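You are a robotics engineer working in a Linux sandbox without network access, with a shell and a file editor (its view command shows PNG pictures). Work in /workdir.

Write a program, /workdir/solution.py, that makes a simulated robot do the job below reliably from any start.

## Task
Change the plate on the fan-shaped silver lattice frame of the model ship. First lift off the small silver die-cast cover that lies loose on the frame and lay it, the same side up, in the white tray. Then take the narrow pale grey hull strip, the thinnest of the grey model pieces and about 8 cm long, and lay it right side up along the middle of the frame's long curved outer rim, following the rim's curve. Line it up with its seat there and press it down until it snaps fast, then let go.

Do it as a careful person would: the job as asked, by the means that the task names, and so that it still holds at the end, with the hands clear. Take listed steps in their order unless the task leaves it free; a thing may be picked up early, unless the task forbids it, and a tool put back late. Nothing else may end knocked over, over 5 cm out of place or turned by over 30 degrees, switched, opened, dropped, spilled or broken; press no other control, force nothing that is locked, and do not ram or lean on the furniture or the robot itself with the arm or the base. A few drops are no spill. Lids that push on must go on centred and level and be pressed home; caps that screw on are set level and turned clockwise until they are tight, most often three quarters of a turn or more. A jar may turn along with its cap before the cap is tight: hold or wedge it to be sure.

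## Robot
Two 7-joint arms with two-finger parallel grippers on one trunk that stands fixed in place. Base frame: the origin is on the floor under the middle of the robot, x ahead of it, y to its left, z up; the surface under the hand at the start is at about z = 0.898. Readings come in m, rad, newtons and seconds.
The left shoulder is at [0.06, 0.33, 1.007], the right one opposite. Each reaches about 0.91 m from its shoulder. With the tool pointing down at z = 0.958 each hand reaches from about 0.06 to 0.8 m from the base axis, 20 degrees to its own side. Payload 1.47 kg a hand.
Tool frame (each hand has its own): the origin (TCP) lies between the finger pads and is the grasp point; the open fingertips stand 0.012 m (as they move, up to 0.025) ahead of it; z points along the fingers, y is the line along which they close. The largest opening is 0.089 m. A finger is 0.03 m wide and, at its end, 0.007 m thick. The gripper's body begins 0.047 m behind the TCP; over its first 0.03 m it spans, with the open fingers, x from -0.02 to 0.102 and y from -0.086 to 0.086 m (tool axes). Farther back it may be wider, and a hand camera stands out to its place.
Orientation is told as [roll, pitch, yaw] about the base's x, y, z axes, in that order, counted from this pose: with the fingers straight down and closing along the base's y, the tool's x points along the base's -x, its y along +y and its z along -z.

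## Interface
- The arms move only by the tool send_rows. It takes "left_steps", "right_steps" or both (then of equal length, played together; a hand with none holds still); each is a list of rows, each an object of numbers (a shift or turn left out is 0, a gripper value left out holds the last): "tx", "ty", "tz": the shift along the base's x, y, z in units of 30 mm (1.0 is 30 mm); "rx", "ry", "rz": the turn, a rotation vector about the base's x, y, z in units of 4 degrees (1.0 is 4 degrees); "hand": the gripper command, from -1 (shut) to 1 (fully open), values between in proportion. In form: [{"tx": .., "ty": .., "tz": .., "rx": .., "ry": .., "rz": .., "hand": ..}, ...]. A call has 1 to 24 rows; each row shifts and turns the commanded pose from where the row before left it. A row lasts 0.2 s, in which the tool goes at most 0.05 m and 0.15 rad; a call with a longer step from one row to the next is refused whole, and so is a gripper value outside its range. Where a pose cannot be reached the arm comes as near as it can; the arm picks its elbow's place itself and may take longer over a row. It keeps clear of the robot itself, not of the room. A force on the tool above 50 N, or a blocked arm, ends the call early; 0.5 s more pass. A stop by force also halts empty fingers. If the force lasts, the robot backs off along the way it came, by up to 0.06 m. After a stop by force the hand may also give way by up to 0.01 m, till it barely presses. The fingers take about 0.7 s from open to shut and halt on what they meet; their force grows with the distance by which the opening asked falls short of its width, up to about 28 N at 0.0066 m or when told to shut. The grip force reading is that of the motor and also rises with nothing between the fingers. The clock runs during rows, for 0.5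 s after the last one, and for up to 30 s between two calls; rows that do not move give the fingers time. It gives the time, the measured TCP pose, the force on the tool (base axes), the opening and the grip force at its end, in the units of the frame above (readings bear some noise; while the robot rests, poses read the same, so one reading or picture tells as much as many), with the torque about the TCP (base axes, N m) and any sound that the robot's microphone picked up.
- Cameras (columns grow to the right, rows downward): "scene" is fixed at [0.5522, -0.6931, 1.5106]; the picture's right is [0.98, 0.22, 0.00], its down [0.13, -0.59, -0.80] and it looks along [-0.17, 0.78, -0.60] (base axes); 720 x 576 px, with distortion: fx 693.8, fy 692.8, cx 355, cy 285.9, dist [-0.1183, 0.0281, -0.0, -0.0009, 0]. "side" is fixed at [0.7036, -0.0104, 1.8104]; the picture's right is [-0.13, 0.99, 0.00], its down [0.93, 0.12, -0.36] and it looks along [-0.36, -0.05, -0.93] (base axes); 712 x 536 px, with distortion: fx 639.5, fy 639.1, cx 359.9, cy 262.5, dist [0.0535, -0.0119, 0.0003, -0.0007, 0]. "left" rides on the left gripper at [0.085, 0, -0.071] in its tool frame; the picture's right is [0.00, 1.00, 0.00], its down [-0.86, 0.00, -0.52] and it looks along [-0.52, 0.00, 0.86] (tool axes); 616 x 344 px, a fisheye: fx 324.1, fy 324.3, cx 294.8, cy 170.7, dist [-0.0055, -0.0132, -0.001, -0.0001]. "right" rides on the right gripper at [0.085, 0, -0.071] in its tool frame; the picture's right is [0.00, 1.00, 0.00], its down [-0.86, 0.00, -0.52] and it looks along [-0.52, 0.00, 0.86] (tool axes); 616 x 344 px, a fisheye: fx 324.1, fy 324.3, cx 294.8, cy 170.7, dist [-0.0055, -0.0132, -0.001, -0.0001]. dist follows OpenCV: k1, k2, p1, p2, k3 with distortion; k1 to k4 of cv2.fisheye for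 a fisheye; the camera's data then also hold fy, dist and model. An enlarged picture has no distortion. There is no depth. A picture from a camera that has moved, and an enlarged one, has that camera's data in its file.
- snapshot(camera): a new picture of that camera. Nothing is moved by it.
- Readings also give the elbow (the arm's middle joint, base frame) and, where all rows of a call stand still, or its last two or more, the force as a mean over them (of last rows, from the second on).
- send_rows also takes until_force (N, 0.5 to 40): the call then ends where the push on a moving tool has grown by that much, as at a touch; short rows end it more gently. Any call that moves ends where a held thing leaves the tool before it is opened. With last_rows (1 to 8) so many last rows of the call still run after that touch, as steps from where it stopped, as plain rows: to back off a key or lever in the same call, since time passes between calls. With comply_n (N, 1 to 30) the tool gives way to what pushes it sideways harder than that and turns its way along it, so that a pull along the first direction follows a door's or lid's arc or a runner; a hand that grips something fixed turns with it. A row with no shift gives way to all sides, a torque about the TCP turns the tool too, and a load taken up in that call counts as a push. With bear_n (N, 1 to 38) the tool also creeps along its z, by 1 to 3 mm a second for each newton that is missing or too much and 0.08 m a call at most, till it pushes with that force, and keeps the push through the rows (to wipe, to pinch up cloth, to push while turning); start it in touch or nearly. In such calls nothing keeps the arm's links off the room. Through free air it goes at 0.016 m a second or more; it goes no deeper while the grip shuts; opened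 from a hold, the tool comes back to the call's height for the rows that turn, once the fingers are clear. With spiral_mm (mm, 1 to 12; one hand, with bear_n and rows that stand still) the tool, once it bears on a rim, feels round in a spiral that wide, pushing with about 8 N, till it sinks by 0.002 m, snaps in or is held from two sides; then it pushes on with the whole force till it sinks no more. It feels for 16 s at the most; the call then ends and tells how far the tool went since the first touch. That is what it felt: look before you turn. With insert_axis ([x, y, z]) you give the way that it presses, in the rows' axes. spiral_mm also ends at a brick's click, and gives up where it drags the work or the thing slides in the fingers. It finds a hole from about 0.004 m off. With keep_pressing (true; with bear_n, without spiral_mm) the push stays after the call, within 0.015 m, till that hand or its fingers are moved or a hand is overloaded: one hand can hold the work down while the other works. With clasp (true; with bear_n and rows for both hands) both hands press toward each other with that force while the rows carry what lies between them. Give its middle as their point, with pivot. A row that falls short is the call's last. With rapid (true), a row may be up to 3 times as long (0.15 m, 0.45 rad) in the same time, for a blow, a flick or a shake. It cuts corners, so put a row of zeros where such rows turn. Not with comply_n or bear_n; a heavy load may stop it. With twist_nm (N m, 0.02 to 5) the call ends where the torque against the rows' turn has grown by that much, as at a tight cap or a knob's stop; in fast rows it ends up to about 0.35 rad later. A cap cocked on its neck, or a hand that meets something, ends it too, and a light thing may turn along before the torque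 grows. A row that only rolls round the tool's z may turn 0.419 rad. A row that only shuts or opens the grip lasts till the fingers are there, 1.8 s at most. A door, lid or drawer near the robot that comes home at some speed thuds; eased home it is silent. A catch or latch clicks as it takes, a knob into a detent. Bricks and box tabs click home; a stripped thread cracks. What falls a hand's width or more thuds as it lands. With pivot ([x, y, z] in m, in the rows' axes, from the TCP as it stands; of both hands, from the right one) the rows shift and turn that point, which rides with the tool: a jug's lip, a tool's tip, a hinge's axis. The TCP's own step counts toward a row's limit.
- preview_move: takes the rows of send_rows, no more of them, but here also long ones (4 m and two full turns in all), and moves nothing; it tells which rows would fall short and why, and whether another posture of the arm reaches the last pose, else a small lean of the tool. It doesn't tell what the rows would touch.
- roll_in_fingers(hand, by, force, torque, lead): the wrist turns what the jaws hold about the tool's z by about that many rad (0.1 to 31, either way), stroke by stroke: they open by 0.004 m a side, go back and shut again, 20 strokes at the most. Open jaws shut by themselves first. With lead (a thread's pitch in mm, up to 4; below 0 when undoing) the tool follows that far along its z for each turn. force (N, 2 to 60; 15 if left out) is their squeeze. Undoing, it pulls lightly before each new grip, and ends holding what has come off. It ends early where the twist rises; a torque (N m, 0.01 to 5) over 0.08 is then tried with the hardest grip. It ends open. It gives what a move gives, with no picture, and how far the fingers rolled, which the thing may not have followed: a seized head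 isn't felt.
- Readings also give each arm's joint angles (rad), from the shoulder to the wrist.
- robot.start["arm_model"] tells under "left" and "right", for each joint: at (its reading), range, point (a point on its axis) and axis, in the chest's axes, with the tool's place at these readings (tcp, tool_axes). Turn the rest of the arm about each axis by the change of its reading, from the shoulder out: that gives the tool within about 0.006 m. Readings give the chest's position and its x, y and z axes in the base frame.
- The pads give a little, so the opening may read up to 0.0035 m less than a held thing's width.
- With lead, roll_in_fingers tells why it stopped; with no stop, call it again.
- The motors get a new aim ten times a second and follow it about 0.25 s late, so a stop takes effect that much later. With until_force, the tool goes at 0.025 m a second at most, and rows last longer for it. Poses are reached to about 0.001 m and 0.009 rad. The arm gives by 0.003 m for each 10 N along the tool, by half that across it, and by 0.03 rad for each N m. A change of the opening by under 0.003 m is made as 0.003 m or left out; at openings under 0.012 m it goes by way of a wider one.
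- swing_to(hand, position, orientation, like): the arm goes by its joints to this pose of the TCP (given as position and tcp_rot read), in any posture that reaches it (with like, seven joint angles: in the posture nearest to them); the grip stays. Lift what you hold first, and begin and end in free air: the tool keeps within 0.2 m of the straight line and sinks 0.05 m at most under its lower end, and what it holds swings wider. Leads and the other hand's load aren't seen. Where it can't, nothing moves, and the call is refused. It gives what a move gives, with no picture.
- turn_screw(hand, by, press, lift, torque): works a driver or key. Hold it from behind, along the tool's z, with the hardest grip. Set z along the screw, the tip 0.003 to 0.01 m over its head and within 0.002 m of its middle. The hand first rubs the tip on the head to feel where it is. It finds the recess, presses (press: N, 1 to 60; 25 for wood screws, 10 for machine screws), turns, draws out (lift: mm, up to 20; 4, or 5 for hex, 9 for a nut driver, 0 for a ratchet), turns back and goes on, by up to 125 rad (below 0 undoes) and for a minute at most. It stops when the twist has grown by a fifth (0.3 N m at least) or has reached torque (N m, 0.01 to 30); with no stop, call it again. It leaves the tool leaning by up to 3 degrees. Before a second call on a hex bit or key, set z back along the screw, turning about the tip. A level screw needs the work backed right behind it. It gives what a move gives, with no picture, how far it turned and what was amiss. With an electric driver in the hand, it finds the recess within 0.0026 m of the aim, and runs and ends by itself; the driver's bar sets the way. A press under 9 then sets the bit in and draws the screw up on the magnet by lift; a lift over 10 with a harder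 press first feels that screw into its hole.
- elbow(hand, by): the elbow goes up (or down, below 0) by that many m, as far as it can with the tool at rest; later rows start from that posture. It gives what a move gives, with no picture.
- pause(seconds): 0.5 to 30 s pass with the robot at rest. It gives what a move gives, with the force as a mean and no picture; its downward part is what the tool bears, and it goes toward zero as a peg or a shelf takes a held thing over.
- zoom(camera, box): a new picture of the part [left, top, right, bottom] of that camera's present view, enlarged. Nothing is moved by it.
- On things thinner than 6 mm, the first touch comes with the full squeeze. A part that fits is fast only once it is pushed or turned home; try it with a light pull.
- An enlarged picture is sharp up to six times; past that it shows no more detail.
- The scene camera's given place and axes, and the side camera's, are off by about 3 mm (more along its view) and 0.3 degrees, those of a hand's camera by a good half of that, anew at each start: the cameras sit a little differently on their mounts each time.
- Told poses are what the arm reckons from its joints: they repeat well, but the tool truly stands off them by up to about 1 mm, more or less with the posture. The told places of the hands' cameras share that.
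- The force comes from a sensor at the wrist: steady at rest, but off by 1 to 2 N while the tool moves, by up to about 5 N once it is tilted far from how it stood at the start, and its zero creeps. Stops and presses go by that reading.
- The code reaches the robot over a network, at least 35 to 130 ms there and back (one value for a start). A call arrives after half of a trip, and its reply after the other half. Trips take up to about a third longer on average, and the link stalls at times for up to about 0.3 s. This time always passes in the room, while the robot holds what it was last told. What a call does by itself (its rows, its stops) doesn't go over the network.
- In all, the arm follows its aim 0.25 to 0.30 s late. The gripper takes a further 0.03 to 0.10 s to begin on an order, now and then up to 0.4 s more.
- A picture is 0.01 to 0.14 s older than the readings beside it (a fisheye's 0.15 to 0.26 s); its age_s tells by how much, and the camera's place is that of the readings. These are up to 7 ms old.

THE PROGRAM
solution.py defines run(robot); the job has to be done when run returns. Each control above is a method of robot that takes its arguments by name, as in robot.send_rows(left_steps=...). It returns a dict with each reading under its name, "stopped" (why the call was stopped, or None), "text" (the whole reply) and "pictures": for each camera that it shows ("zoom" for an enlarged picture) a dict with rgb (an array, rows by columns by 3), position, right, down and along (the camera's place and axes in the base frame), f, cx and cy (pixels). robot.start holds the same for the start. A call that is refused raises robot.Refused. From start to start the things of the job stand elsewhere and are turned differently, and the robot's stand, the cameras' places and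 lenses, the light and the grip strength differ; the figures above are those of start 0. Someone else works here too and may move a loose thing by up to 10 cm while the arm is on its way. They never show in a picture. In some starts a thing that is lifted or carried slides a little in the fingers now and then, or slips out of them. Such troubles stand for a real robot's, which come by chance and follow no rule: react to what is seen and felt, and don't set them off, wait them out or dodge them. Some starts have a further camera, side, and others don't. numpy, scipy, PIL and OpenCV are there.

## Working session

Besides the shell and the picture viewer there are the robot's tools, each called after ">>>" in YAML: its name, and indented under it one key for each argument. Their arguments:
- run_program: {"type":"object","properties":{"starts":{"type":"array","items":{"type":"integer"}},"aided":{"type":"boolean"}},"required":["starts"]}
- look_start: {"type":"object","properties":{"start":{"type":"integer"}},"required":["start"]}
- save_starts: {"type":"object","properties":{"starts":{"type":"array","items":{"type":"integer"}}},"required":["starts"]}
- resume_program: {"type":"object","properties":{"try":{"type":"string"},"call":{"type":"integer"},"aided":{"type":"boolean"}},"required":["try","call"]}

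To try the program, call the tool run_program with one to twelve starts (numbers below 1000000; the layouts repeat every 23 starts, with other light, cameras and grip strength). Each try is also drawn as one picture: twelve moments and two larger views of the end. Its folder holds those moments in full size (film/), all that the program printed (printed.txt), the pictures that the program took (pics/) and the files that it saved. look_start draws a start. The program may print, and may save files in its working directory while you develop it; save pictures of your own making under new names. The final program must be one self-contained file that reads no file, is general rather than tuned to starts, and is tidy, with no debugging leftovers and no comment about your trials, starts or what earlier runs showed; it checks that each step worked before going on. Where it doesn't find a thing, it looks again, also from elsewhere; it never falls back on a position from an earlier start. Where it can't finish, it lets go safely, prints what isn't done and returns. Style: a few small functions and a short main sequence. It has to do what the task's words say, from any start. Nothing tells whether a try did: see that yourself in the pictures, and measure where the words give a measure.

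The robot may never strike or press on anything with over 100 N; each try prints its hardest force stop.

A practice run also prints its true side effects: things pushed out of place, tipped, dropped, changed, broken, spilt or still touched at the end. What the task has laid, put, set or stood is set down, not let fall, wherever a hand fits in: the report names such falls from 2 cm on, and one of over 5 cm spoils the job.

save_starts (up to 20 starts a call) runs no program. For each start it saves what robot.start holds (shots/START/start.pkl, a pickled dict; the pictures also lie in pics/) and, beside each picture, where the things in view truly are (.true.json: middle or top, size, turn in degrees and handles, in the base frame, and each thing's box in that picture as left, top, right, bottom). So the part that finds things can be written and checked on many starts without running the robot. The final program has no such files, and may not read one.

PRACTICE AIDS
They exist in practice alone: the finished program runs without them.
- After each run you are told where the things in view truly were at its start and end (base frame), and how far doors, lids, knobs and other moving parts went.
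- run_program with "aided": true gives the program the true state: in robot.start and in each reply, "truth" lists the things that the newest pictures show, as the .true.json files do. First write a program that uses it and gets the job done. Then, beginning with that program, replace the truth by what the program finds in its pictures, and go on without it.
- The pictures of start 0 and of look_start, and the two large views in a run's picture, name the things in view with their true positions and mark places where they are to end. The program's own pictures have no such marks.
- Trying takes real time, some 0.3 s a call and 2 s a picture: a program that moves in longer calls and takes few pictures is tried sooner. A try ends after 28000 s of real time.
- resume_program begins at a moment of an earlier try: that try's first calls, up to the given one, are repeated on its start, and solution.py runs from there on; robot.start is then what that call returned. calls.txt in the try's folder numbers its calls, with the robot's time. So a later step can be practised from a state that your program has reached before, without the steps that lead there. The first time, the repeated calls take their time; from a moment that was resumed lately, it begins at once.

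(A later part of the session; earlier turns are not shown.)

View /workdir/dev/end_zoom.png

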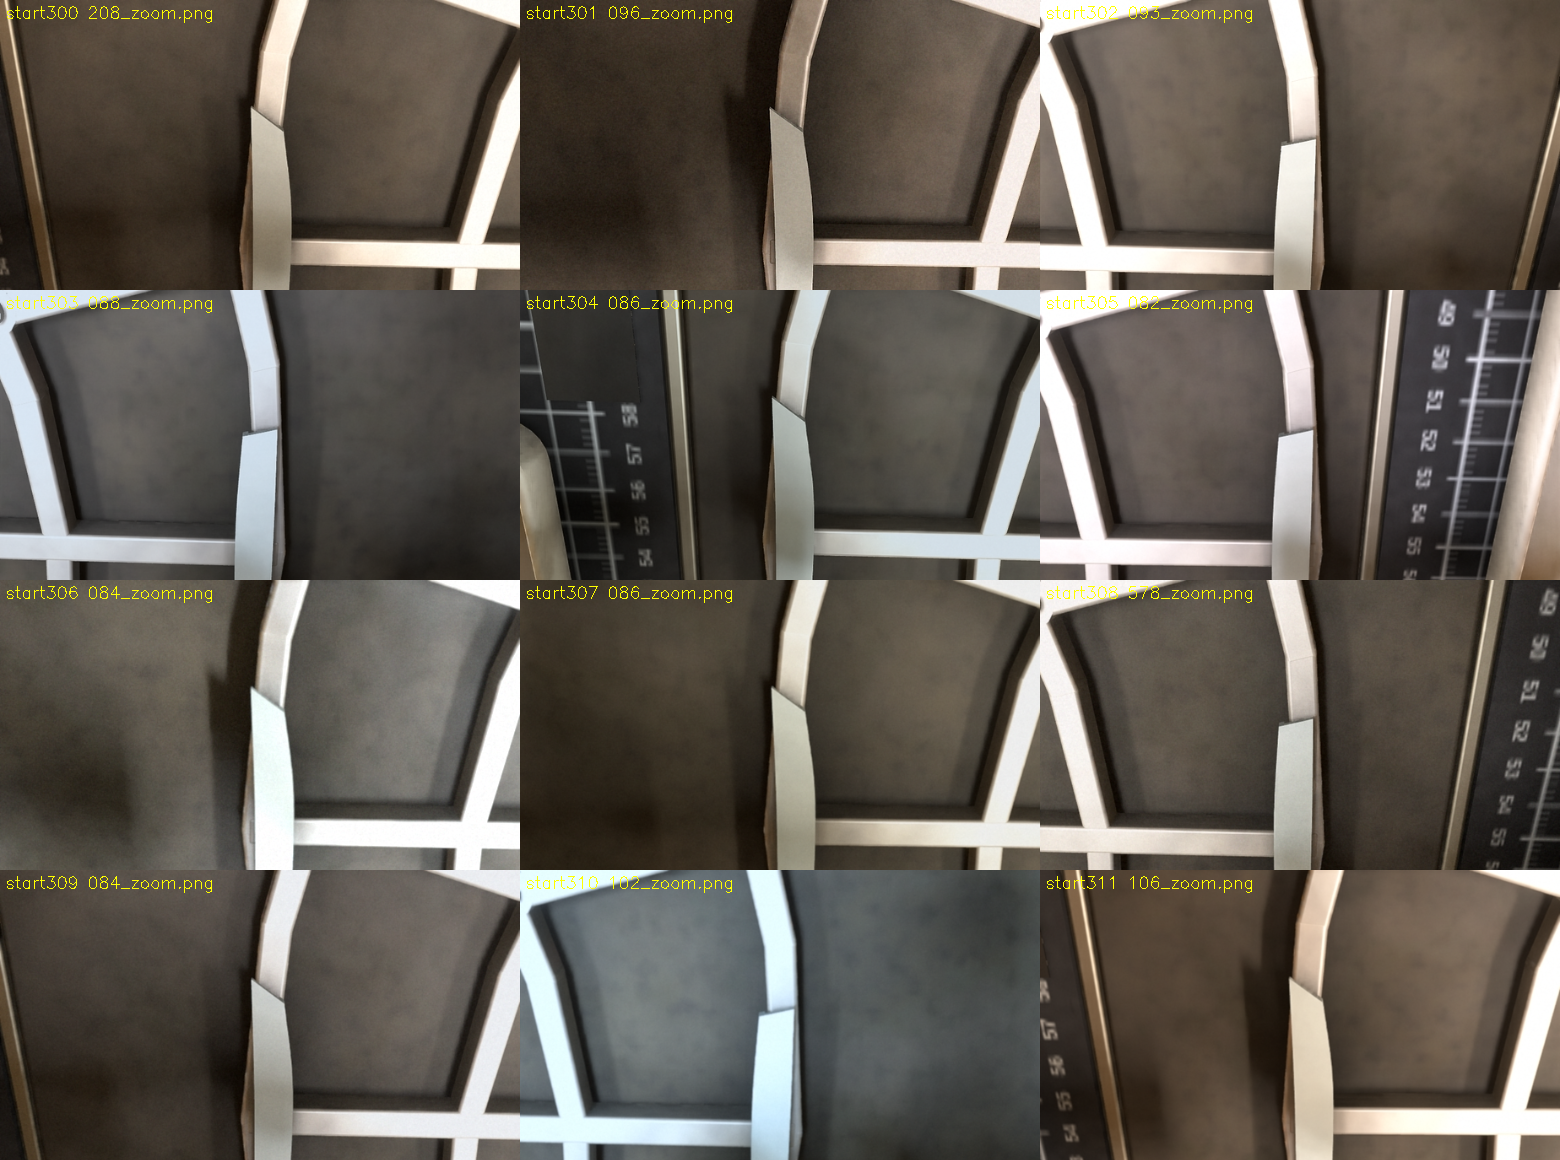

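View /workdir/dev/end_scene.png

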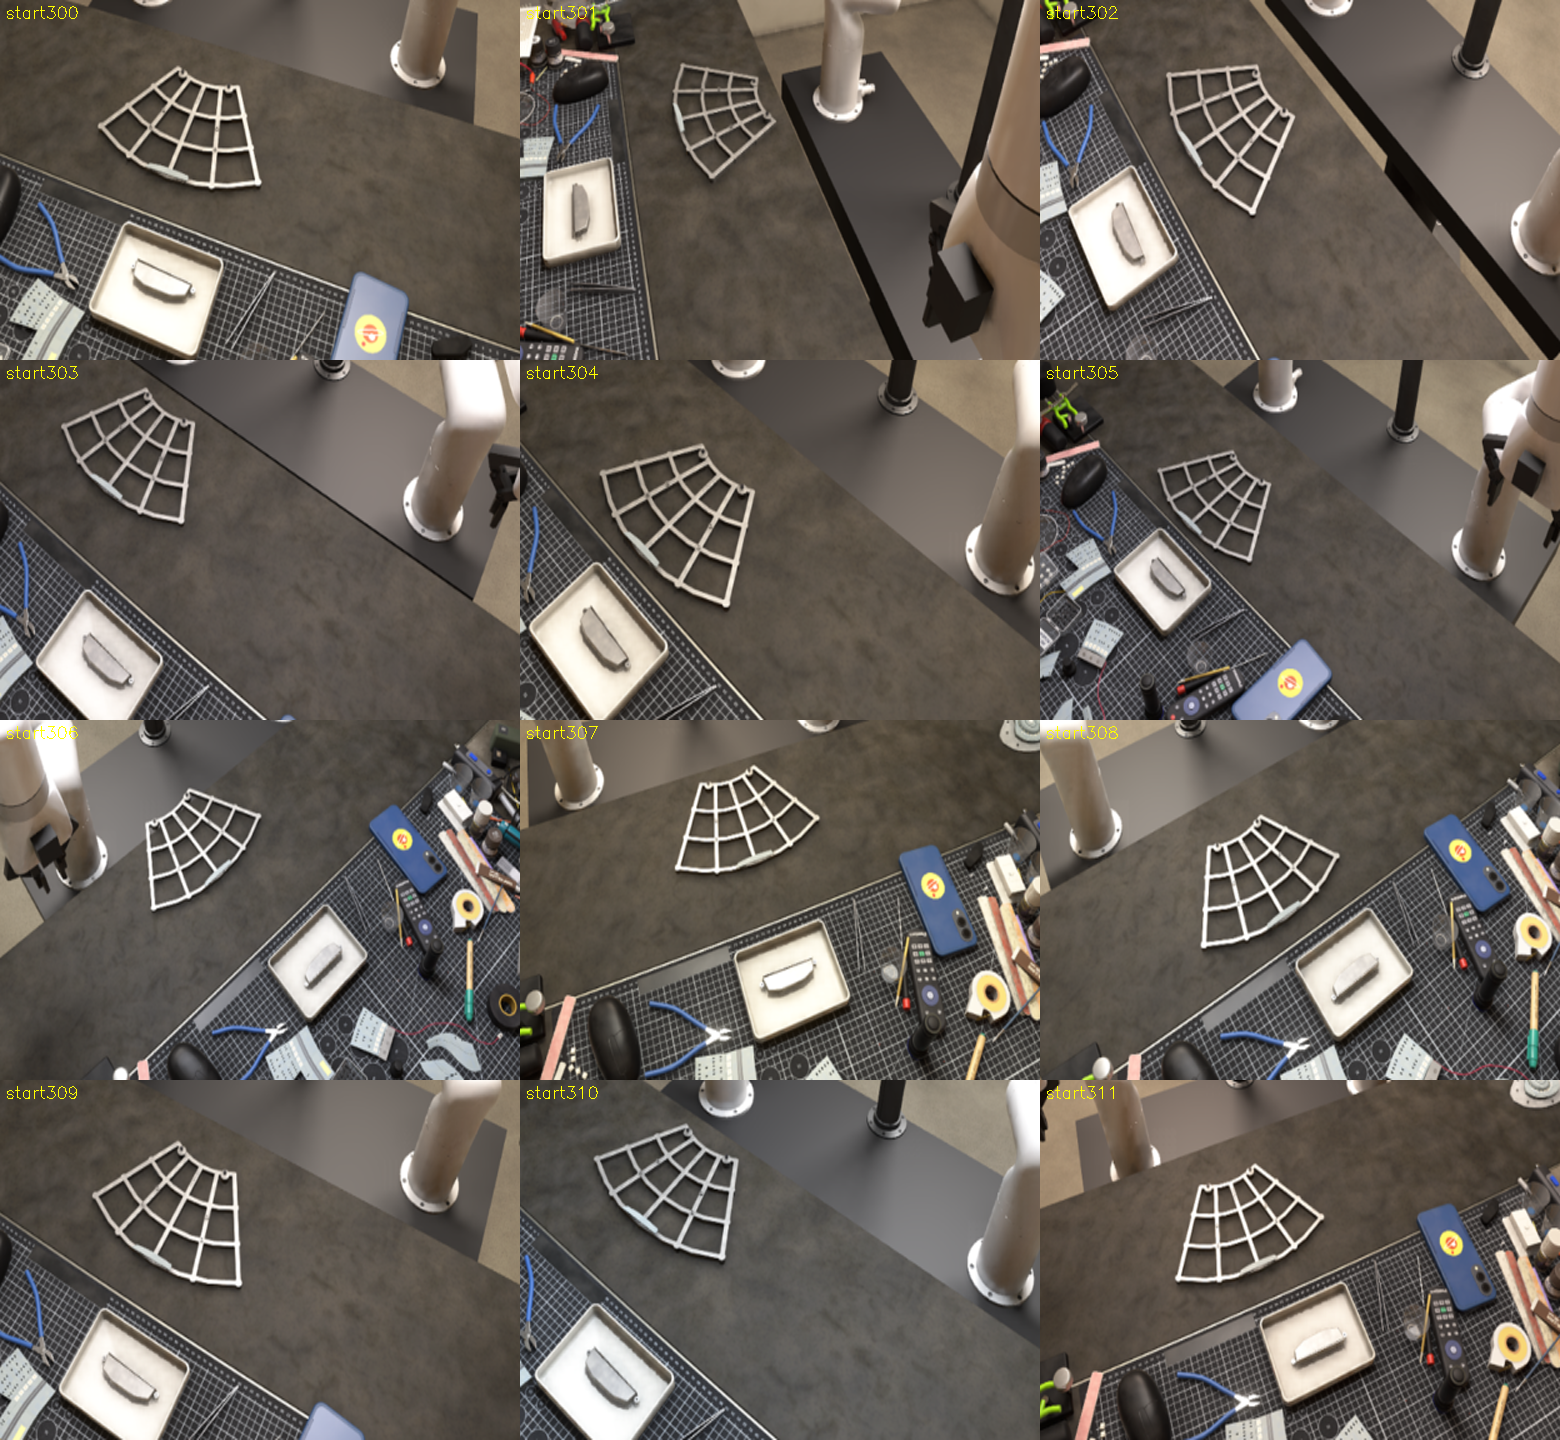

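```bash
cd /workdir && cat > dev/zoomsheet.py <<'E'
import sys,glob,os,cv2,numpy as np
r=sys.argv[1]; pat=sys.argv[2]; out=sys.argv[3]
zs=sorted(glob.glob(r+'/pics/*'+pat+'*.png'),key=lambda p:int(os.path.basename(p).split('_')[0]))
tiles=[]
for z in zs:
    im=cv2.imread(z); t=cv2.resize(im,(220,200),interpolation=cv2.INTER_AREA)
    cv2.putText(t,os.path.basename(z)[:-4],(3,14),0,0.45,(0,255,255),1)
    tiles.append(t)
n=7
while len(tiles)%n: tiles.append(np.zeros_like(tiles[0]))
cv2.imwrite(out,np.vstack([np.hstack(tiles[i:i+n]) for i in range(0,len(tiles),n)]))
print(len(zs))
E
python3 dev/zoomsheet.py runs/098_start308 zoom dev/z308.png; python3 dev/zoomsheet.py runs/098_start300 zoom dev/z300.png; for s in 300 301 302 303 304 305 306 307 308 309 310 311; do echo $s zooms $(grep -c zoom runs/098_start$s/calls.txt) sends $(grep -c send_rows runs/098_start$s/calls.txt); done; grep -v -E "send_rows$|snapshot$|zoom$|swing_to$" runs/098_start308/calls.txt | head
```

```text
39
14
300 zooms 14 sends 124
301 zooms 5 sends 60
302 zooms 5 sends 50
303 zooms 5 sends 50
304 zooms 5 sends 49
305 zooms 5 sends 49
306 zooms 5 sends 51
307 zooms 6 sends 51
308 zooms 39 sends 385
309 zooms 5 sends 49
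310 zooms 5 sends 54
311 zooms 5 sends 64
```

View /workdir/dev/z308.png

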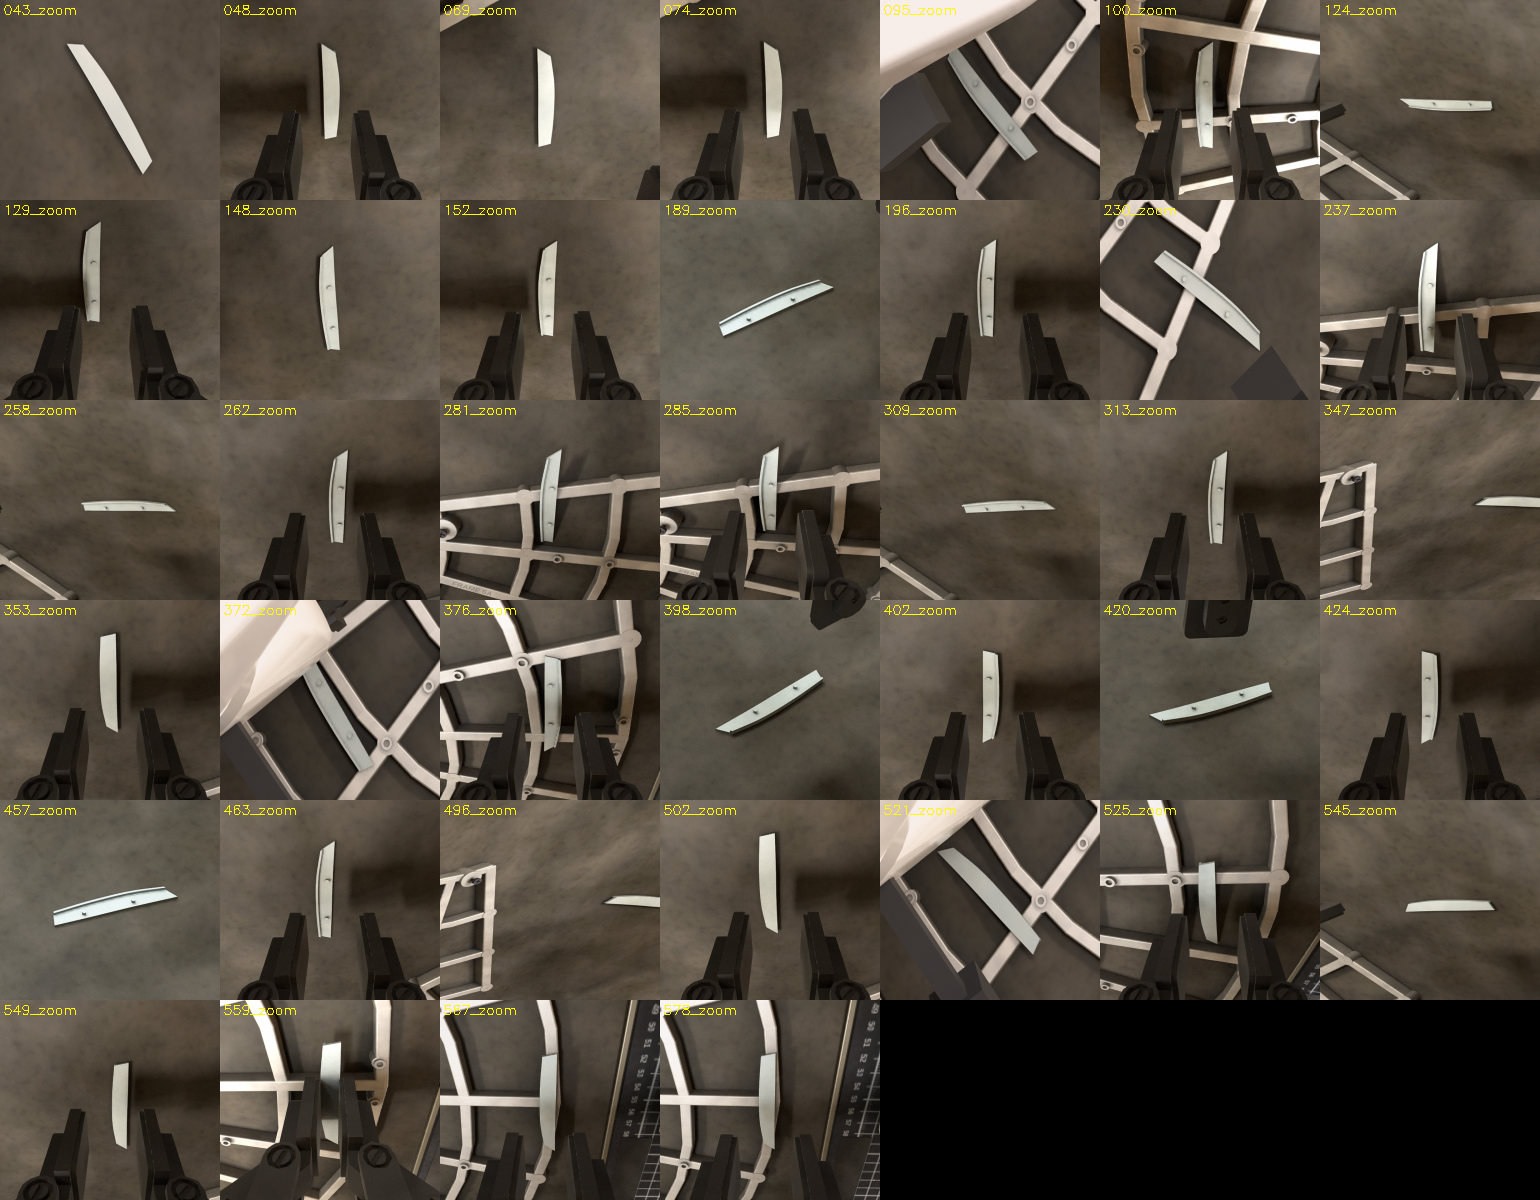

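View /workdir/dev/z300.png

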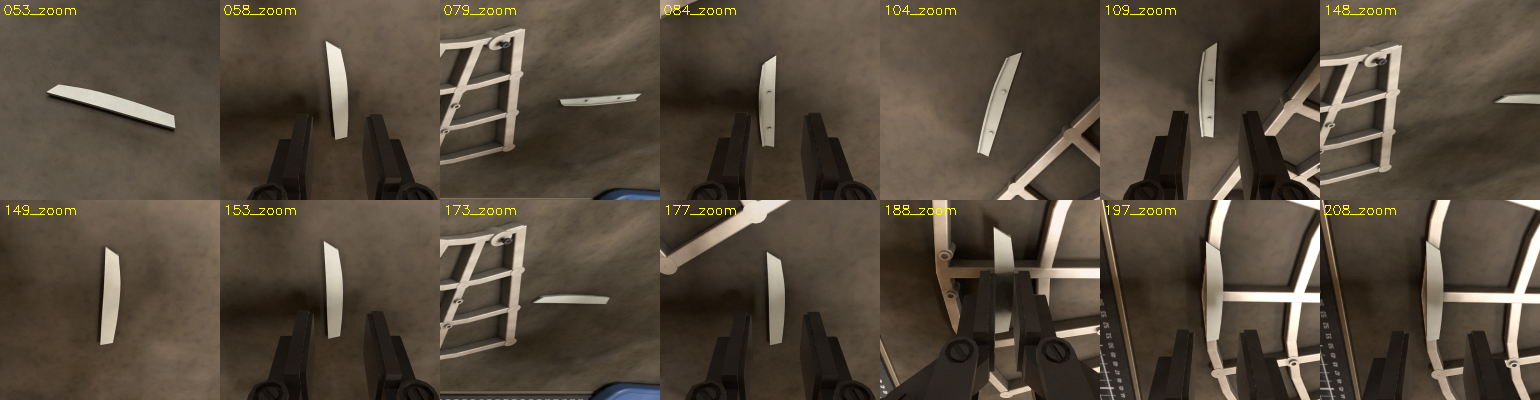

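>>> run_program:
  starts: [312,313,314,315,316,317,318,319,320,321,322,323]
  aided: false

```text
start 312: the program ran to its end; ended at 120 s after 84 calls; force stops 0; side effects: none; picture: runs/099_start312/film.png
truly, at the start (base frame, m): die-cast hull cover middle [0.421, -0.187, 0.912], turned -90.0 degrees; parts tray top [0.67, 0.0, 0.903], turned -90.0 degrees; metal ship frame middle [0.39, -0.186, 0.903], turned -90.0 degrees; narrow hull strip middle [0.399, 0.198, 0.899], turned -90.0 degrees; strip of black tape middle [0.599, -0.161, 0.9], turned -90.0 degrees; tweezers middle [0.646, 0.13, 0.905], turned -21.0 degrees; tweezers leg middle [0.641, 0.138, 0.905], turned to -0.0 degrees (shut 0.0, open 5.0); nipper handle middle [0.661, -0.177, 0.904], turned to -0.0 degrees (shut 0.0, open 16.0); computer mouse middle [0.661, -0.287, 0.918], turned -78.0 degrees; phone middle [0.645, 0.293, 0.906], turned -96.0 degrees; parts tray middle [0.67, 0.0, 0.91], turned -90.0 degrees; model holder stand middle [0.61, -0.442, 0.93], turned -90.0 degrees; measuring cup middle [0.714, 0.16, 0.916], turned -90.0 degrees; window insert middle [0.649, -0.352, 0.901], turned -19.0 degrees; wooden stick middle [0.723, 0.177, 0.911], turned 141.0 degrees; remote number 3 key middle [0.721, 0.204, 0.917], slid to -0.0 (shut 0.0, open 0.001)
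truly, at the end (base frame, m): die-cast hull cover middle [0.667, -0.002, 0.909], turned -92.0 degrees; parts tray top [0.67, 0.0, 0.903], turned -90.0 degrees; metal ship frame middle [0.389, -0.186, 0.903], turned -90.0 degrees; model holder stand middle [0.61, -0.442, 0.93], turned -90.0 degrees; pipette middle [0.593, 0.508, 0.905], turned 8.0 degrees; bridge deck middle [0.398, 0.713, 0.907], turned -90.0 degrees; black pigment tub middle [0.584, -0.589, 0.922], turned -90.0 degrees; cable clip middle [0.607, 0.405, 0.906], turned -62.0 degrees; white charging plug middle [0.577, 0.569, 0.9], turned 180.0 degrees; work light key middle [0.623, 0.543, 0.936], slid to -0.0 (shut 0.0, open 0.001); mixing cup middle [0.631, 0.49, 0.92], turned -50.0 degrees; narrow hull strip middle [0.475, -0.188, 0.909], turned -89.0 degrees; hand drill grip middle [0.647, -0.441, 0.914], turned -86.0 degrees; pocket work light middle [0.643, 0.538, 0.915], turned -90.0 degrees; lamp remote key middle [0.663, 0.443, 0.922], slid to -0.0 (shut 0.0, open 0.001); work light dimmer key middle [0.667, 0.543, 0.936], slid to -0.0 (shut 0.0, open 0.001)
truly, parts that move: tweezers leg turns from 0 (shut) to 5 (open) degrees: -0 at the start, -0 to -0 on the way, -0 at the end; nipper handle turns from 0 (shut) to 16 (open) degrees: -0 at the start, -0 to -0 on the way, -0 at the end; remote number 3 key slides from 0 (shut) to 1 (open) mm: -0 at the start, -0 to -0 on the way, -0 at the end; work light key slides from 0 (shut) to 1 (open) mm: -0 at the start, -0 to -0 on the way, -0 at the end; lamp remote key slides from 0 (shut) to 1 (open) mm: -0 at the start, -0 to -0 on the way, -0 at the end; work light dimmer key slides from 0 (shut) to 1 (open) mm: -0 at the start, -0 to -0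 on the way, -0 at the end; port frame screw turns from 0 (shut) to 3240 (open) degrees: -0 at the start, -0 to -0 on the way, 0 at the end; starboard frame screw turns from 0 (shut) to 3240 (open) degrees: -0 at the start, -0 to -0 on the way, 0 at the end

start 313: the program ran to its end; ended at 119 s after 80 calls; force stops 0; side effects: none; picture: runs/099_start313/film.png
truly, at the start (base frame, m): die-cast hull cover middle [0.427, -0.101, 0.912], turned -90.0 degrees; parts tray top [0.72, -0.05, 0.903], turned -90.0 degrees; metal ship frame middle [0.396, -0.1, 0.903], turned -90.0 degrees; narrow hull strip middle [0.449, 0.148, 0.899], turned -90.0 degrees; starboard frame screw middle [0.315, -0.144, 0.913], turned to -0.0 degrees (shut 0.0, open 3240.0); port frame screw middle [0.315, -0.056, 0.913], turned to -0.0 degrees (shut 0.0, open 3240.0); tweezers middle [0.696, 0.08, 0.905], turned -21.0 degrees; tweezers leg middle [0.691, 0.088, 0.905], turned to -0.0 degrees (shut 0.0, open 5.0); phone middle [0.695, 0.243, 0.906], turned -96.0 degrees; strip of black tape middle [0.649, -0.211, 0.9], turned -90.0 degrees; cable clip middle [0.657, 0.355, 0.906], turned -62.0 degrees; remote number 9 key middle [0.751, 0.16, 0.917], slid to -0.0 (shut 0.0, open 0.001); remote number 8 key middle [0.754, 0.17, 0.917], slid to -0.0 (shut 0.0, open 0.001); remote number 7 key middle [0.757, 0.181, 0.917], slid to -0.0 (shut 0.0, open 0.001); remote number 6 key middle [0.761, 0.157, 0.917], slid to -0.0 (shut 0.0, open 0.001); measuring cup middle [0.764, 0.11, 0.916], turned -90.0 degrees
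truly, at the end (base frame, m): die-cast hull cover middle [0.717, -0.051, 0.909], turned 92.0 degrees; parts tray top [0.72, -0.05, 0.903], turned -90.0 degrees; metal ship frame middle [0.396, -0.1, 0.903], turned -90.0 degrees; starboard frame screw middle [0.315, -0.144, 0.913], turned to 0.0 degrees (shut 0.0, open 3240.0); model holder stand middle [0.66, -0.492, 0.93], turned -90.0 degrees; pipette middle [0.643, 0.458, 0.905], turned 8.0 degrees; white charging plug middle [0.627, 0.519, 0.9], turned 180.0 degrees; work light key middle [0.673, 0.493, 0.936], slid to -0.0 (shut 0.0, open 0.001); cable clip middle [0.657, 0.355, 0.906], turned -62.0 degrees; mixing cup middle [0.681, 0.44, 0.92], turned -50.0 degrees; black pigment tub middle [0.634, -0.639, 0.922], turned -90.0 degrees; pocket work light middle [0.693, 0.488, 0.915], turned -90.0 degrees; hand drill grip middle [0.697, -0.491, 0.914], turned -86.0 degrees
truly, parts that move: starboard frame screw turns from 0 (shut) to 3240 (open) degrees: -0 at the start, -0 to -0 on the way, 0 at the end; port frame screw turns from 0 (shut) to 3240 (open) degrees: -0 at the start, -0 to -0 on the way, 0 at the end; tweezers leg turns from 0 (shut) to 5 (open) degrees: -0 at the start, -0 to -0 on the way, -0 at the end; remote number 9 key slides from 0 (shut) to 1 (open) mm: -0 at the start, -0 to -0 on the way, -0 at the end; remote number 8 key slides from 0 (shut) to 1 (open) mm: -0 at the start, -0 to -0 on the way, -0 at the end; remote number 7 key slides from 0 (shut) to 1 (open) mm: -0 at the start, -0 to -0 on the way, -0 at the end; remote number 6 key slides from 0 (shut) to 1 (open) mm: -0 at the start, -0 to -0 on the way, -0 at the end; work light key slides from 0 (shut) to 1 (open) mm: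 -0 at the start, -0 to -0 on the way, -0 at the end

start 314: the program ran to its end; ended at 112 s after 78 calls; force stops 0; side effects: none; picture: runs/099_start314/film.png
truly, at the start (base frame, m): die-cast hull cover middle [0.319, -0.101, 0.912], turned -90.0 degrees; parts tray top [0.62, -0.05, 0.903], turned -90.0 degrees; metal ship frame middle [0.288, -0.1, 0.903], turned -90.0 degrees; narrow hull strip middle [0.349, 0.148, 0.899], turned -90.0 degrees; starboard frame screw middle [0.207, -0.144, 0.913], turned to -0.0 degrees (shut 0.0, open 3240.0); port frame screw middle [0.207, -0.056, 0.913], turned to -0.0 degrees (shut 0.0, open 3240.0); strip of black tape middle [0.549, -0.211, 0.9], turned -90.0 degrees; tweezers middle [0.596, 0.08, 0.905], turned -21.0 degrees; tweezers leg middle [0.591, 0.088, 0.905], turned to -0.0 degrees (shut 0.0, open 5.0); phone middle [0.595, 0.243, 0.906], turned -96.0 degrees; nipper handle middle [0.611, -0.227, 0.904], turned to -0.0 degrees (shut 0.0, open 16.0); remote number 9 key middle [0.651, 0.16, 0.917], slid to -0.0 (shut 0.0, open 0.001); remote number 8 key middle [0.654, 0.17, 0.917], slid to -0.0 (shut 0.0, open 0.001); measuring cup middle [0.664, 0.11, 0.916], turned -90.0 degrees; remote number 6 key middle [0.661, 0.157, 0.917], slid to -0.0 (shut 0.0, open 0.001); remote number 7 key middle [0.657, 0.181, 0.917], slid to -0.0 (shut 0.0, open 0.001)
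truly, at the end (base frame, m): die-cast hull cover middle [0.618, -0.047, 0.909], turned -91.0 degrees; parts tray top [0.62, -0.05, 0.903], turned -90.0 degrees; metal ship frame middle [0.288, -0.1, 0.903], turned -90.0 degrees; model holder stand middle [0.56, -0.492, 0.93], turned -90.0 degrees; pipette middle [0.543, 0.458, 0.905], turned 8.0 degrees; work light key middle [0.573, 0.493, 0.936], slid to -0.0 (shut 0.0, open 0.001); bridge deck middle [0.348, 0.663, 0.907], turned -90.0 degrees; white charging plug middle [0.527, 0.519, 0.9], turned 180.0 degrees; mixing cup middle [0.581, 0.44, 0.92], turned -50.0 degrees; cable clip middle [0.557, 0.355, 0.906], turned -62.0 degrees; pocket work light middle [0.593, 0.488, 0.915], turned -90.0 degrees; hand drill grip middle [0.597, -0.491, 0.914], turned -86.0 degrees; black pigment tub middle [0.534, -0.639, 0.922], turned -90.0 degrees; pink sanding stick middle [0.601, -0.435, 0.902], turned -28.0 degrees; lamp remote key middle [0.613, 0.393, 0.922], slid to -0.0 (shut 0.0, open 0.001); window insert middle [0.599, -0.402, 0.901], turned -19.0 degrees
truly, parts that move: starboard frame screw turns from 0 (shut) to 3240 (open) degrees: -0 at the start, -0 to -0 on the way, 0 at the end; port frame screw turns from 0 (shut) to 3240 (open) degrees: -0 at the start, -0 to -0 on the way, 0 at the end; tweezers leg turns from 0 (shut) to 5 (open) degrees: -0 at the start, -0 to -0 on the way, -0 at the end; nipper handle turns from 0 (shut) to 16 (open) degrees: -0 at the start, -0 to -0 on the way, -0 at the end; remote number 9 key slides from 0 (shut) to 1 (open) mm: -0 at the start, -0 to -0 on the way, -0 at the end; remote number 8 key slides from 0 (shut) to 1 (open) mm: -0 at the start, -0 to -0 on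 the way, -0 at the end; remote number 6 key slides from 0 (shut) to 1 (open) mm: -0 at the start, -0 to -0 on the way, -0 at the end; remote number 7 key slides from 0 (shut) to 1 (open) mm: -0 at the start, -0 to -0 on the way, -0 at the end

start 315: the program ran to its end; ended at 192 s after 149 calls; force stops 0; side effects: none; picture: runs/099_start315/film.png
truly, at the start (base frame, m): die-cast hull cover middle [0.421, -0.173, 0.912], turned -90.0 degrees; parts tray top [0.67, -0.05, 0.903], turned -90.0 degrees; metal ship frame middle [0.39, -0.172, 0.903], turned -90.0 degrees; narrow hull strip middle [0.399, 0.148, 0.899], turned -90.0 degrees; starboard frame screw middle [0.309, -0.216, 0.913], turned to -0.0 degrees (shut 0.0, open 3240.0); tweezers middle [0.646, 0.08, 0.905], turned -21.0 degrees; tweezers leg middle [0.641, 0.088, 0.905], turned to -0.0 degrees (shut 0.0, open 5.0); strip of black tape middle [0.599, -0.211, 0.9], turned -90.0 degrees; parts tray middle [0.67, -0.05, 0.91], turned -90.0 degrees; phone middle [0.645, 0.243, 0.906], turned -96.0 degrees; remote number 9 key middle [0.701, 0.16, 0.917], slid to -0.0 (shut 0.0, open 0.001); measuring cup middle [0.714, 0.11, 0.916], turned -90.0 degrees; remote number 8 key middle [0.704, 0.17, 0.917], slid to -0.0 (shut 0.0, open 0.001); remote number 6 key middle [0.711, 0.157, 0.917], slid to -0.0 (shut 0.0, open 0.001); remote number 7 key middle [0.707, 0.181, 0.917], slid to -0.0 (shut 0.0, open 0.001); remote number 5 key middle [0.714, 0.167, 0.917], slid to -0.0 (shut 0.0, open 0.001)
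truly, at the end (base frame, m): die-cast hull cover middle [0.674, -0.04, 0.909], turned 88.0 degrees; parts tray top [0.67, -0.05, 0.903], turned -90.0 degrees; metal ship frame middle [0.389, -0.172, 0.903], turned -90.0 degrees; bridge deck middle [0.398, 0.663, 0.907], turned -90.0 degrees; model holder stand middle [0.61, -0.492, 0.93], turned -90.0 degrees; pipette middle [0.593, 0.458, 0.905], turned 8.0 degrees; white charging plug middle [0.577, 0.519, 0.9], turned 180.0 degrees; work light key middle [0.623, 0.493, 0.936], slid to -0.0 (shut 0.0, open 0.001); mixing cup middle [0.631, 0.44, 0.92], turned -50.0 degrees; cable clip middle [0.607, 0.355, 0.906], turned -62.0 degrees; black pigment tub middle [0.584, -0.639, 0.922], turned -90.0 degrees; pocket work light middle [0.643, 0.488, 0.915], turned -90.0 degrees; narrow hull strip middle [0.475, -0.174, 0.909], turned -90.0 degrees; hand drill grip middle [0.647, -0.491, 0.914], turned -86.0 degrees; port frame screw middle [0.309, -0.128, 0.913], turned to 0.0 degrees (shut 0.0, open 3240.0); pink sanding stick middle [0.651, -0.435, 0.902], turned -28.0 degrees
truly, parts that move: starboard frame screw turns from 0 (shut) to 3240 (open) degrees: -0 at the start, -0 to -0 on the way, 0 at the end; tweezers leg turns from 0 (shut) to 5 (open) degrees: -0 at the start, -0 to -0 on the way, -0 at the end; remote number 9 key slides from 0 (shut) to 1 (open) mm: -0 at the start, -0 to -0 on the way, -0 at the end; remote number 8 key slides from 0 (shut) to 1 (open) mm: -0 at the start, -0 to -0 on the way, -0 at the end; remote number 6 key slides from 0 (shut) to 1 (open) mm: -0 at the start, -0 to -0 on the way, -0 at the end; remote number 7 key slides from 0 (shut) to 1 (open) mm: -0 at the start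, -0 to -0 on the way, -0 at the end; remote number 5 key slides from 0 (shut) to 1 (open) mm: -0 at the start, -0 to -0 on the way, -0 at the end; work light key slides from 0 (shut) to 1 (open) mm: -0 at the start, -0 to -0 on the way, -0 at the end

start 316: the program ran to its end; ended at 545 s after 355 calls; force stops 0; side effects: none; picture: runs/099_start316/film.png
truly, at the start (base frame, m): die-cast hull cover middle [0.483, -0.101, 0.912], turned -90.0 degrees; parts tray top [0.67, -0.05, 0.903], turned -90.0 degrees; metal ship frame middle [0.452, -0.1, 0.903], turned -90.0 degrees; narrow hull strip middle [0.399, 0.148, 0.899], turned -90.0 degrees; strip of black tape middle [0.599, -0.211, 0.9], turned -90.0 degrees; tweezers middle [0.646, 0.08, 0.905], turned -21.0 degrees; tweezers leg middle [0.641, 0.088, 0.905], turned to -0.0 degrees (shut 0.0, open 5.0); nipper handle middle [0.661, -0.227, 0.904], turned to -0.0 degrees (shut 0.0, open 16.0); phone middle [0.645, 0.243, 0.906], turned -96.0 degrees; computer mouse middle [0.661, -0.337, 0.918], turned -78.0 degrees; cable clip middle [0.607, 0.355, 0.906], turned -62.0 degrees; parts tray middle [0.67, -0.05, 0.91], turned -90.0 degrees; remote number 9 key middle [0.701, 0.16, 0.917], slid to -0.0 (shut 0.0, open 0.001); remote number 8 key middle [0.704, 0.17, 0.917], slid to -0.0 (shut 0.0, open 0.001); remote number 7 key middle [0.707, 0.181, 0.917], slid to -0.0 (shut 0.0, open 0.001); remote number 6 key middle [0.711, 0.157, 0.917], slid to -0.0 (shut 0.0, open 0.001)
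truly, at the end (base frame, m): die-cast hull cover middle [0.671, -0.044, 0.909], turned -90.0 degrees; parts tray top [0.67, -0.05, 0.903], turned -90.0 degrees; metal ship frame middle [0.451, -0.101, 0.903], turned -89.0 degrees; bridge deck middle [0.398, 0.663, 0.907], turned -90.0 degrees; model holder stand middle [0.61, -0.492, 0.93], turned -90.0 degrees; pipette middle [0.593, 0.458, 0.905], turned 8.0 degrees; white charging plug middle [0.577, 0.519, 0.9], turned 180.0 degrees; work light key middle [0.623, 0.493, 0.936], slid to -0.0 (shut 0.0, open 0.001); mixing cup middle [0.631, 0.44, 0.92], turned -50.0 degrees; cable clip middle [0.607, 0.355, 0.906], turned -62.0 degrees; camera record key middle [0.633, 0.595, 0.949], slid to -0.0 (shut 0.0, open 0.001); black pigment tub middle [0.584, -0.639, 0.922], turned -90.0 degrees; pocket work light middle [0.643, 0.488, 0.915], turned -90.0 degrees; hand drill grip middle [0.647, -0.491, 0.914], turned -86.0 degrees; work light dimmer key middle [0.667, 0.493, 0.936], slid to -0.0 (shut 0.0, open 0.001); pink sanding stick middle [0.651, -0.435, 0.902], turned -28.0 degrees
truly, parts that move: tweezers leg turns from 0 (shut) to 5 (open) degrees: -0 at the start, -0 to -0 on the way, -0 at the end; nipper handle turns from 0 (shut) to 16 (open) degrees: -0 at the start, -0 to -0 on the way, -0 at the end; remote number 9 key slides from 0 (shut) to 1 (open) mm: -0 at the start, -0 to -0 on the way, -0 at the end; remote number 8 key slides from 0 (shut) to 1 (open) mm: -0 at the start, -0 to -0 on the way, -0 at the end; remote number 7 key slides from 0 (shut) to 1 (open) mm: -0 at the start, -0 to -0 on the way, -0 at the end; remote number 6 key slides from 0 (shut) to 1 (open) mm: -0 at the start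, -0 to -0 on the way, -0 at the end; work light key slides from 0 (shut) to 1 (open) mm: -0 at the start, -0 to -0 on the way, -0 at the end; camera record key slides from 0 (shut) to 1 (open) mm: -0 at the start, -0 to -0 on the way, -0 at the end

start 317: the program ran to its end; ended at 164 s after 129 calls; force stops 0; side effects: none; picture: runs/099_start317/film.png
truly, at the start (base frame, m): die-cast hull cover middle [0.421, -0.196, 0.912], turned -90.0 degrees; parts tray top [0.67, -0.05, 0.903], turned -90.0 degrees; metal ship frame middle [0.39, -0.195, 0.903], turned -90.0 degrees; starboard frame screw middle [0.309, -0.239, 0.913], turned to -0.0 degrees (shut 0.0, open 3240.0); port frame screw middle [0.309, -0.151, 0.913], turned to -0.0 degrees (shut 0.0, open 3240.0); narrow hull strip middle [0.399, 0.148, 0.899], turned -90.0 degrees; tweezers middle [0.646, 0.08, 0.905], turned -21.0 degrees; tweezers leg middle [0.641, 0.088, 0.905], turned to -0.0 degrees (shut 0.0, open 5.0); strip of black tape middle [0.599, -0.211, 0.9], turned -90.0 degrees; parts tray middle [0.67, -0.05, 0.91], turned -90.0 degrees; phone middle [0.645, 0.243, 0.906], turned -96.0 degrees; remote number 9 key middle [0.701, 0.16, 0.917], slid to -0.0 (shut 0.0, open 0.001); measuring cup middle [0.714, 0.11, 0.916], turned -90.0 degrees; remote number 8 key middle [0.704, 0.17, 0.917], slid to -0.0 (shut 0.0, open 0.001); remote number 6 key middle [0.711, 0.157, 0.917], slid to -0.0 (shut 0.0, open 0.001); remote number 7 key middle [0.707, 0.181, 0.917], slid to -0.0 (shut 0.0, open 0.001)
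truly, at the end (base frame, m): die-cast hull cover middle [0.671, -0.046, 0.909], turned 89.0 degrees; parts tray top [0.67, -0.05, 0.903], turned -90.0 degrees; metal ship frame middle [0.39, -0.195, 0.903], turned -90.0 degrees; bridge deck middle [0.398, 0.663, 0.907], turned -90.0 degrees; model holder stand middle [0.61, -0.492, 0.93], turned -90.0 degrees; pipette middle [0.593, 0.458, 0.905], turned 8.0 degrees; white charging plug middle [0.577, 0.519, 0.9], turned 180.0 degrees; work light key middle [0.623, 0.493, 0.936], slid to -0.0 (shut 0.0, open 0.001); mixing cup middle [0.631, 0.44, 0.92], turned -50.0 degrees; narrow hull strip middle [0.475, -0.197, 0.909], turned -90.0 degrees; cable clip middle [0.607, 0.355, 0.906], turned -62.0 degrees; black pigment tub middle [0.584, -0.639, 0.922], turned -90.0 degrees; pocket work light middle [0.643, 0.488, 0.915], turned -90.0 degrees; hand drill grip middle [0.647, -0.491, 0.914], turned -86.0 degrees; pink sanding stick middle [0.651, -0.435, 0.902], turned -28.0 degrees; lamp remote key middle [0.663, 0.393, 0.922], slid to -0.0 (shut 0.0, open 0.001)
truly, parts that move: starboard frame screw turns from 0 (shut) to 3240 (open) degrees: -0 at the start, -0 to -0 on the way, 0 at the end; port frame screw turns from 0 (shut) to 3240 (open) degrees: -0 at the start, -0 to -0 on the way, 0 at the end; tweezers leg turns from 0 (shut) to 5 (open) degrees: -0 at the start, -0 to -0 on the way, -0 at the end; remote number 9 key slides from 0 (shut) to 1 (open) mm: -0 at the start, -0 to -0 on the way, -0 at the end; remote number 8 key slides from 0 (shut) to 1 (open) mm: -0 at the start, -0 to -0 on the way, -0 at the end; remote number 6 key slides from 0 (shut) to 1 (open) mm: -0 at the start, -0 to -0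 on the way, -0 at the end; remote number 7 key slides from 0 (shut) to 1 (open) mm: -0 at the start, -0 to -0 on the way, -0 at the end; work light key slides from 0 (shut) to 1 (open) mm: -0 at the start, -0 to -0 on the way, -0 at the end

start 318: the program ran to its end; ended at 110 s after 77 calls; force stops 0; side effects: none; picture: runs/099_start318/film.png
truly, at the start (base frame, m): die-cast hull cover middle [0.421, -0.006, 0.912], turned -90.0 degrees; parts tray top [0.67, 0.0, 0.903], turned -90.0 degrees; metal ship frame middle [0.39, -0.005, 0.903], turned -90.0 degrees; narrow hull strip middle [0.399, 0.198, 0.899], turned -90.0 degrees; strip of black tape middle [0.599, -0.161, 0.9], turned -90.0 degrees; tweezers middle [0.646, 0.13, 0.905], turned -21.0 degrees; tweezers leg middle [0.641, 0.138, 0.905], turned to -0.0 degrees (shut 0.0, open 5.0); phone middle [0.645, 0.293, 0.906], turned -96.0 degrees; nipper handle middle [0.661, -0.177, 0.904], turned to -0.0 degrees (shut 0.0, open 16.0); cable clip middle [0.607, 0.405, 0.906], turned -62.0 degrees; parts tray middle [0.67, 0.0, 0.91], turned -90.0 degrees; measuring cup middle [0.714, 0.16, 0.916], turned -90.0 degrees; computer mouse middle [0.661, -0.287, 0.918], turned -78.0 degrees; wooden stick middle [0.723, 0.178, 0.911], turned 141.0 degrees; sprue nippers middle [0.707, -0.18, 0.904], turned -106.0 degrees; long screwdriver middle [0.693, 0.196, 0.904], turned 156.0 degrees
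truly, at the end (base frame, m): die-cast hull cover middle [0.663, 0.004, 0.909], turned -92.0 degrees; parts tray top [0.67, 0.0, 0.903], turned -90.0 degrees; metal ship frame middle [0.39, -0.005, 0.903], turned -90.0 degrees; model holder stand middle [0.61, -0.442, 0.93], turned -90.0 degrees; pipette middle [0.593, 0.508, 0.905], turned 8.0 degrees; bridge deck middle [0.398, 0.713, 0.907], turned -90.0 degrees; black pigment tub middle [0.584, -0.589, 0.922], turned -90.0 degrees; cable clip middle [0.607, 0.405, 0.906], turned -62.0 degrees; white charging plug middle [0.576, 0.569, 0.9], turned 180.0 degrees; work light key middle [0.623, 0.543, 0.936], slid to -0.0 (shut 0.0, open 0.001); mixing cup middle [0.631, 0.491, 0.92], turned -50.0 degrees; hand drill grip middle [0.647, -0.441, 0.914], turned -86.0 degrees; pocket work light middle [0.643, 0.538, 0.915], turned -90.0 degrees; lamp remote key middle [0.663, 0.444, 0.922], slid to -0.0 (shut 0.0, open 0.001); work light dimmer key middle [0.667, 0.544, 0.936], slid to -0.0 (shut 0.0, open 0.001); pink sanding stick middle [0.651, -0.385, 0.902], turned -28.0 degrees
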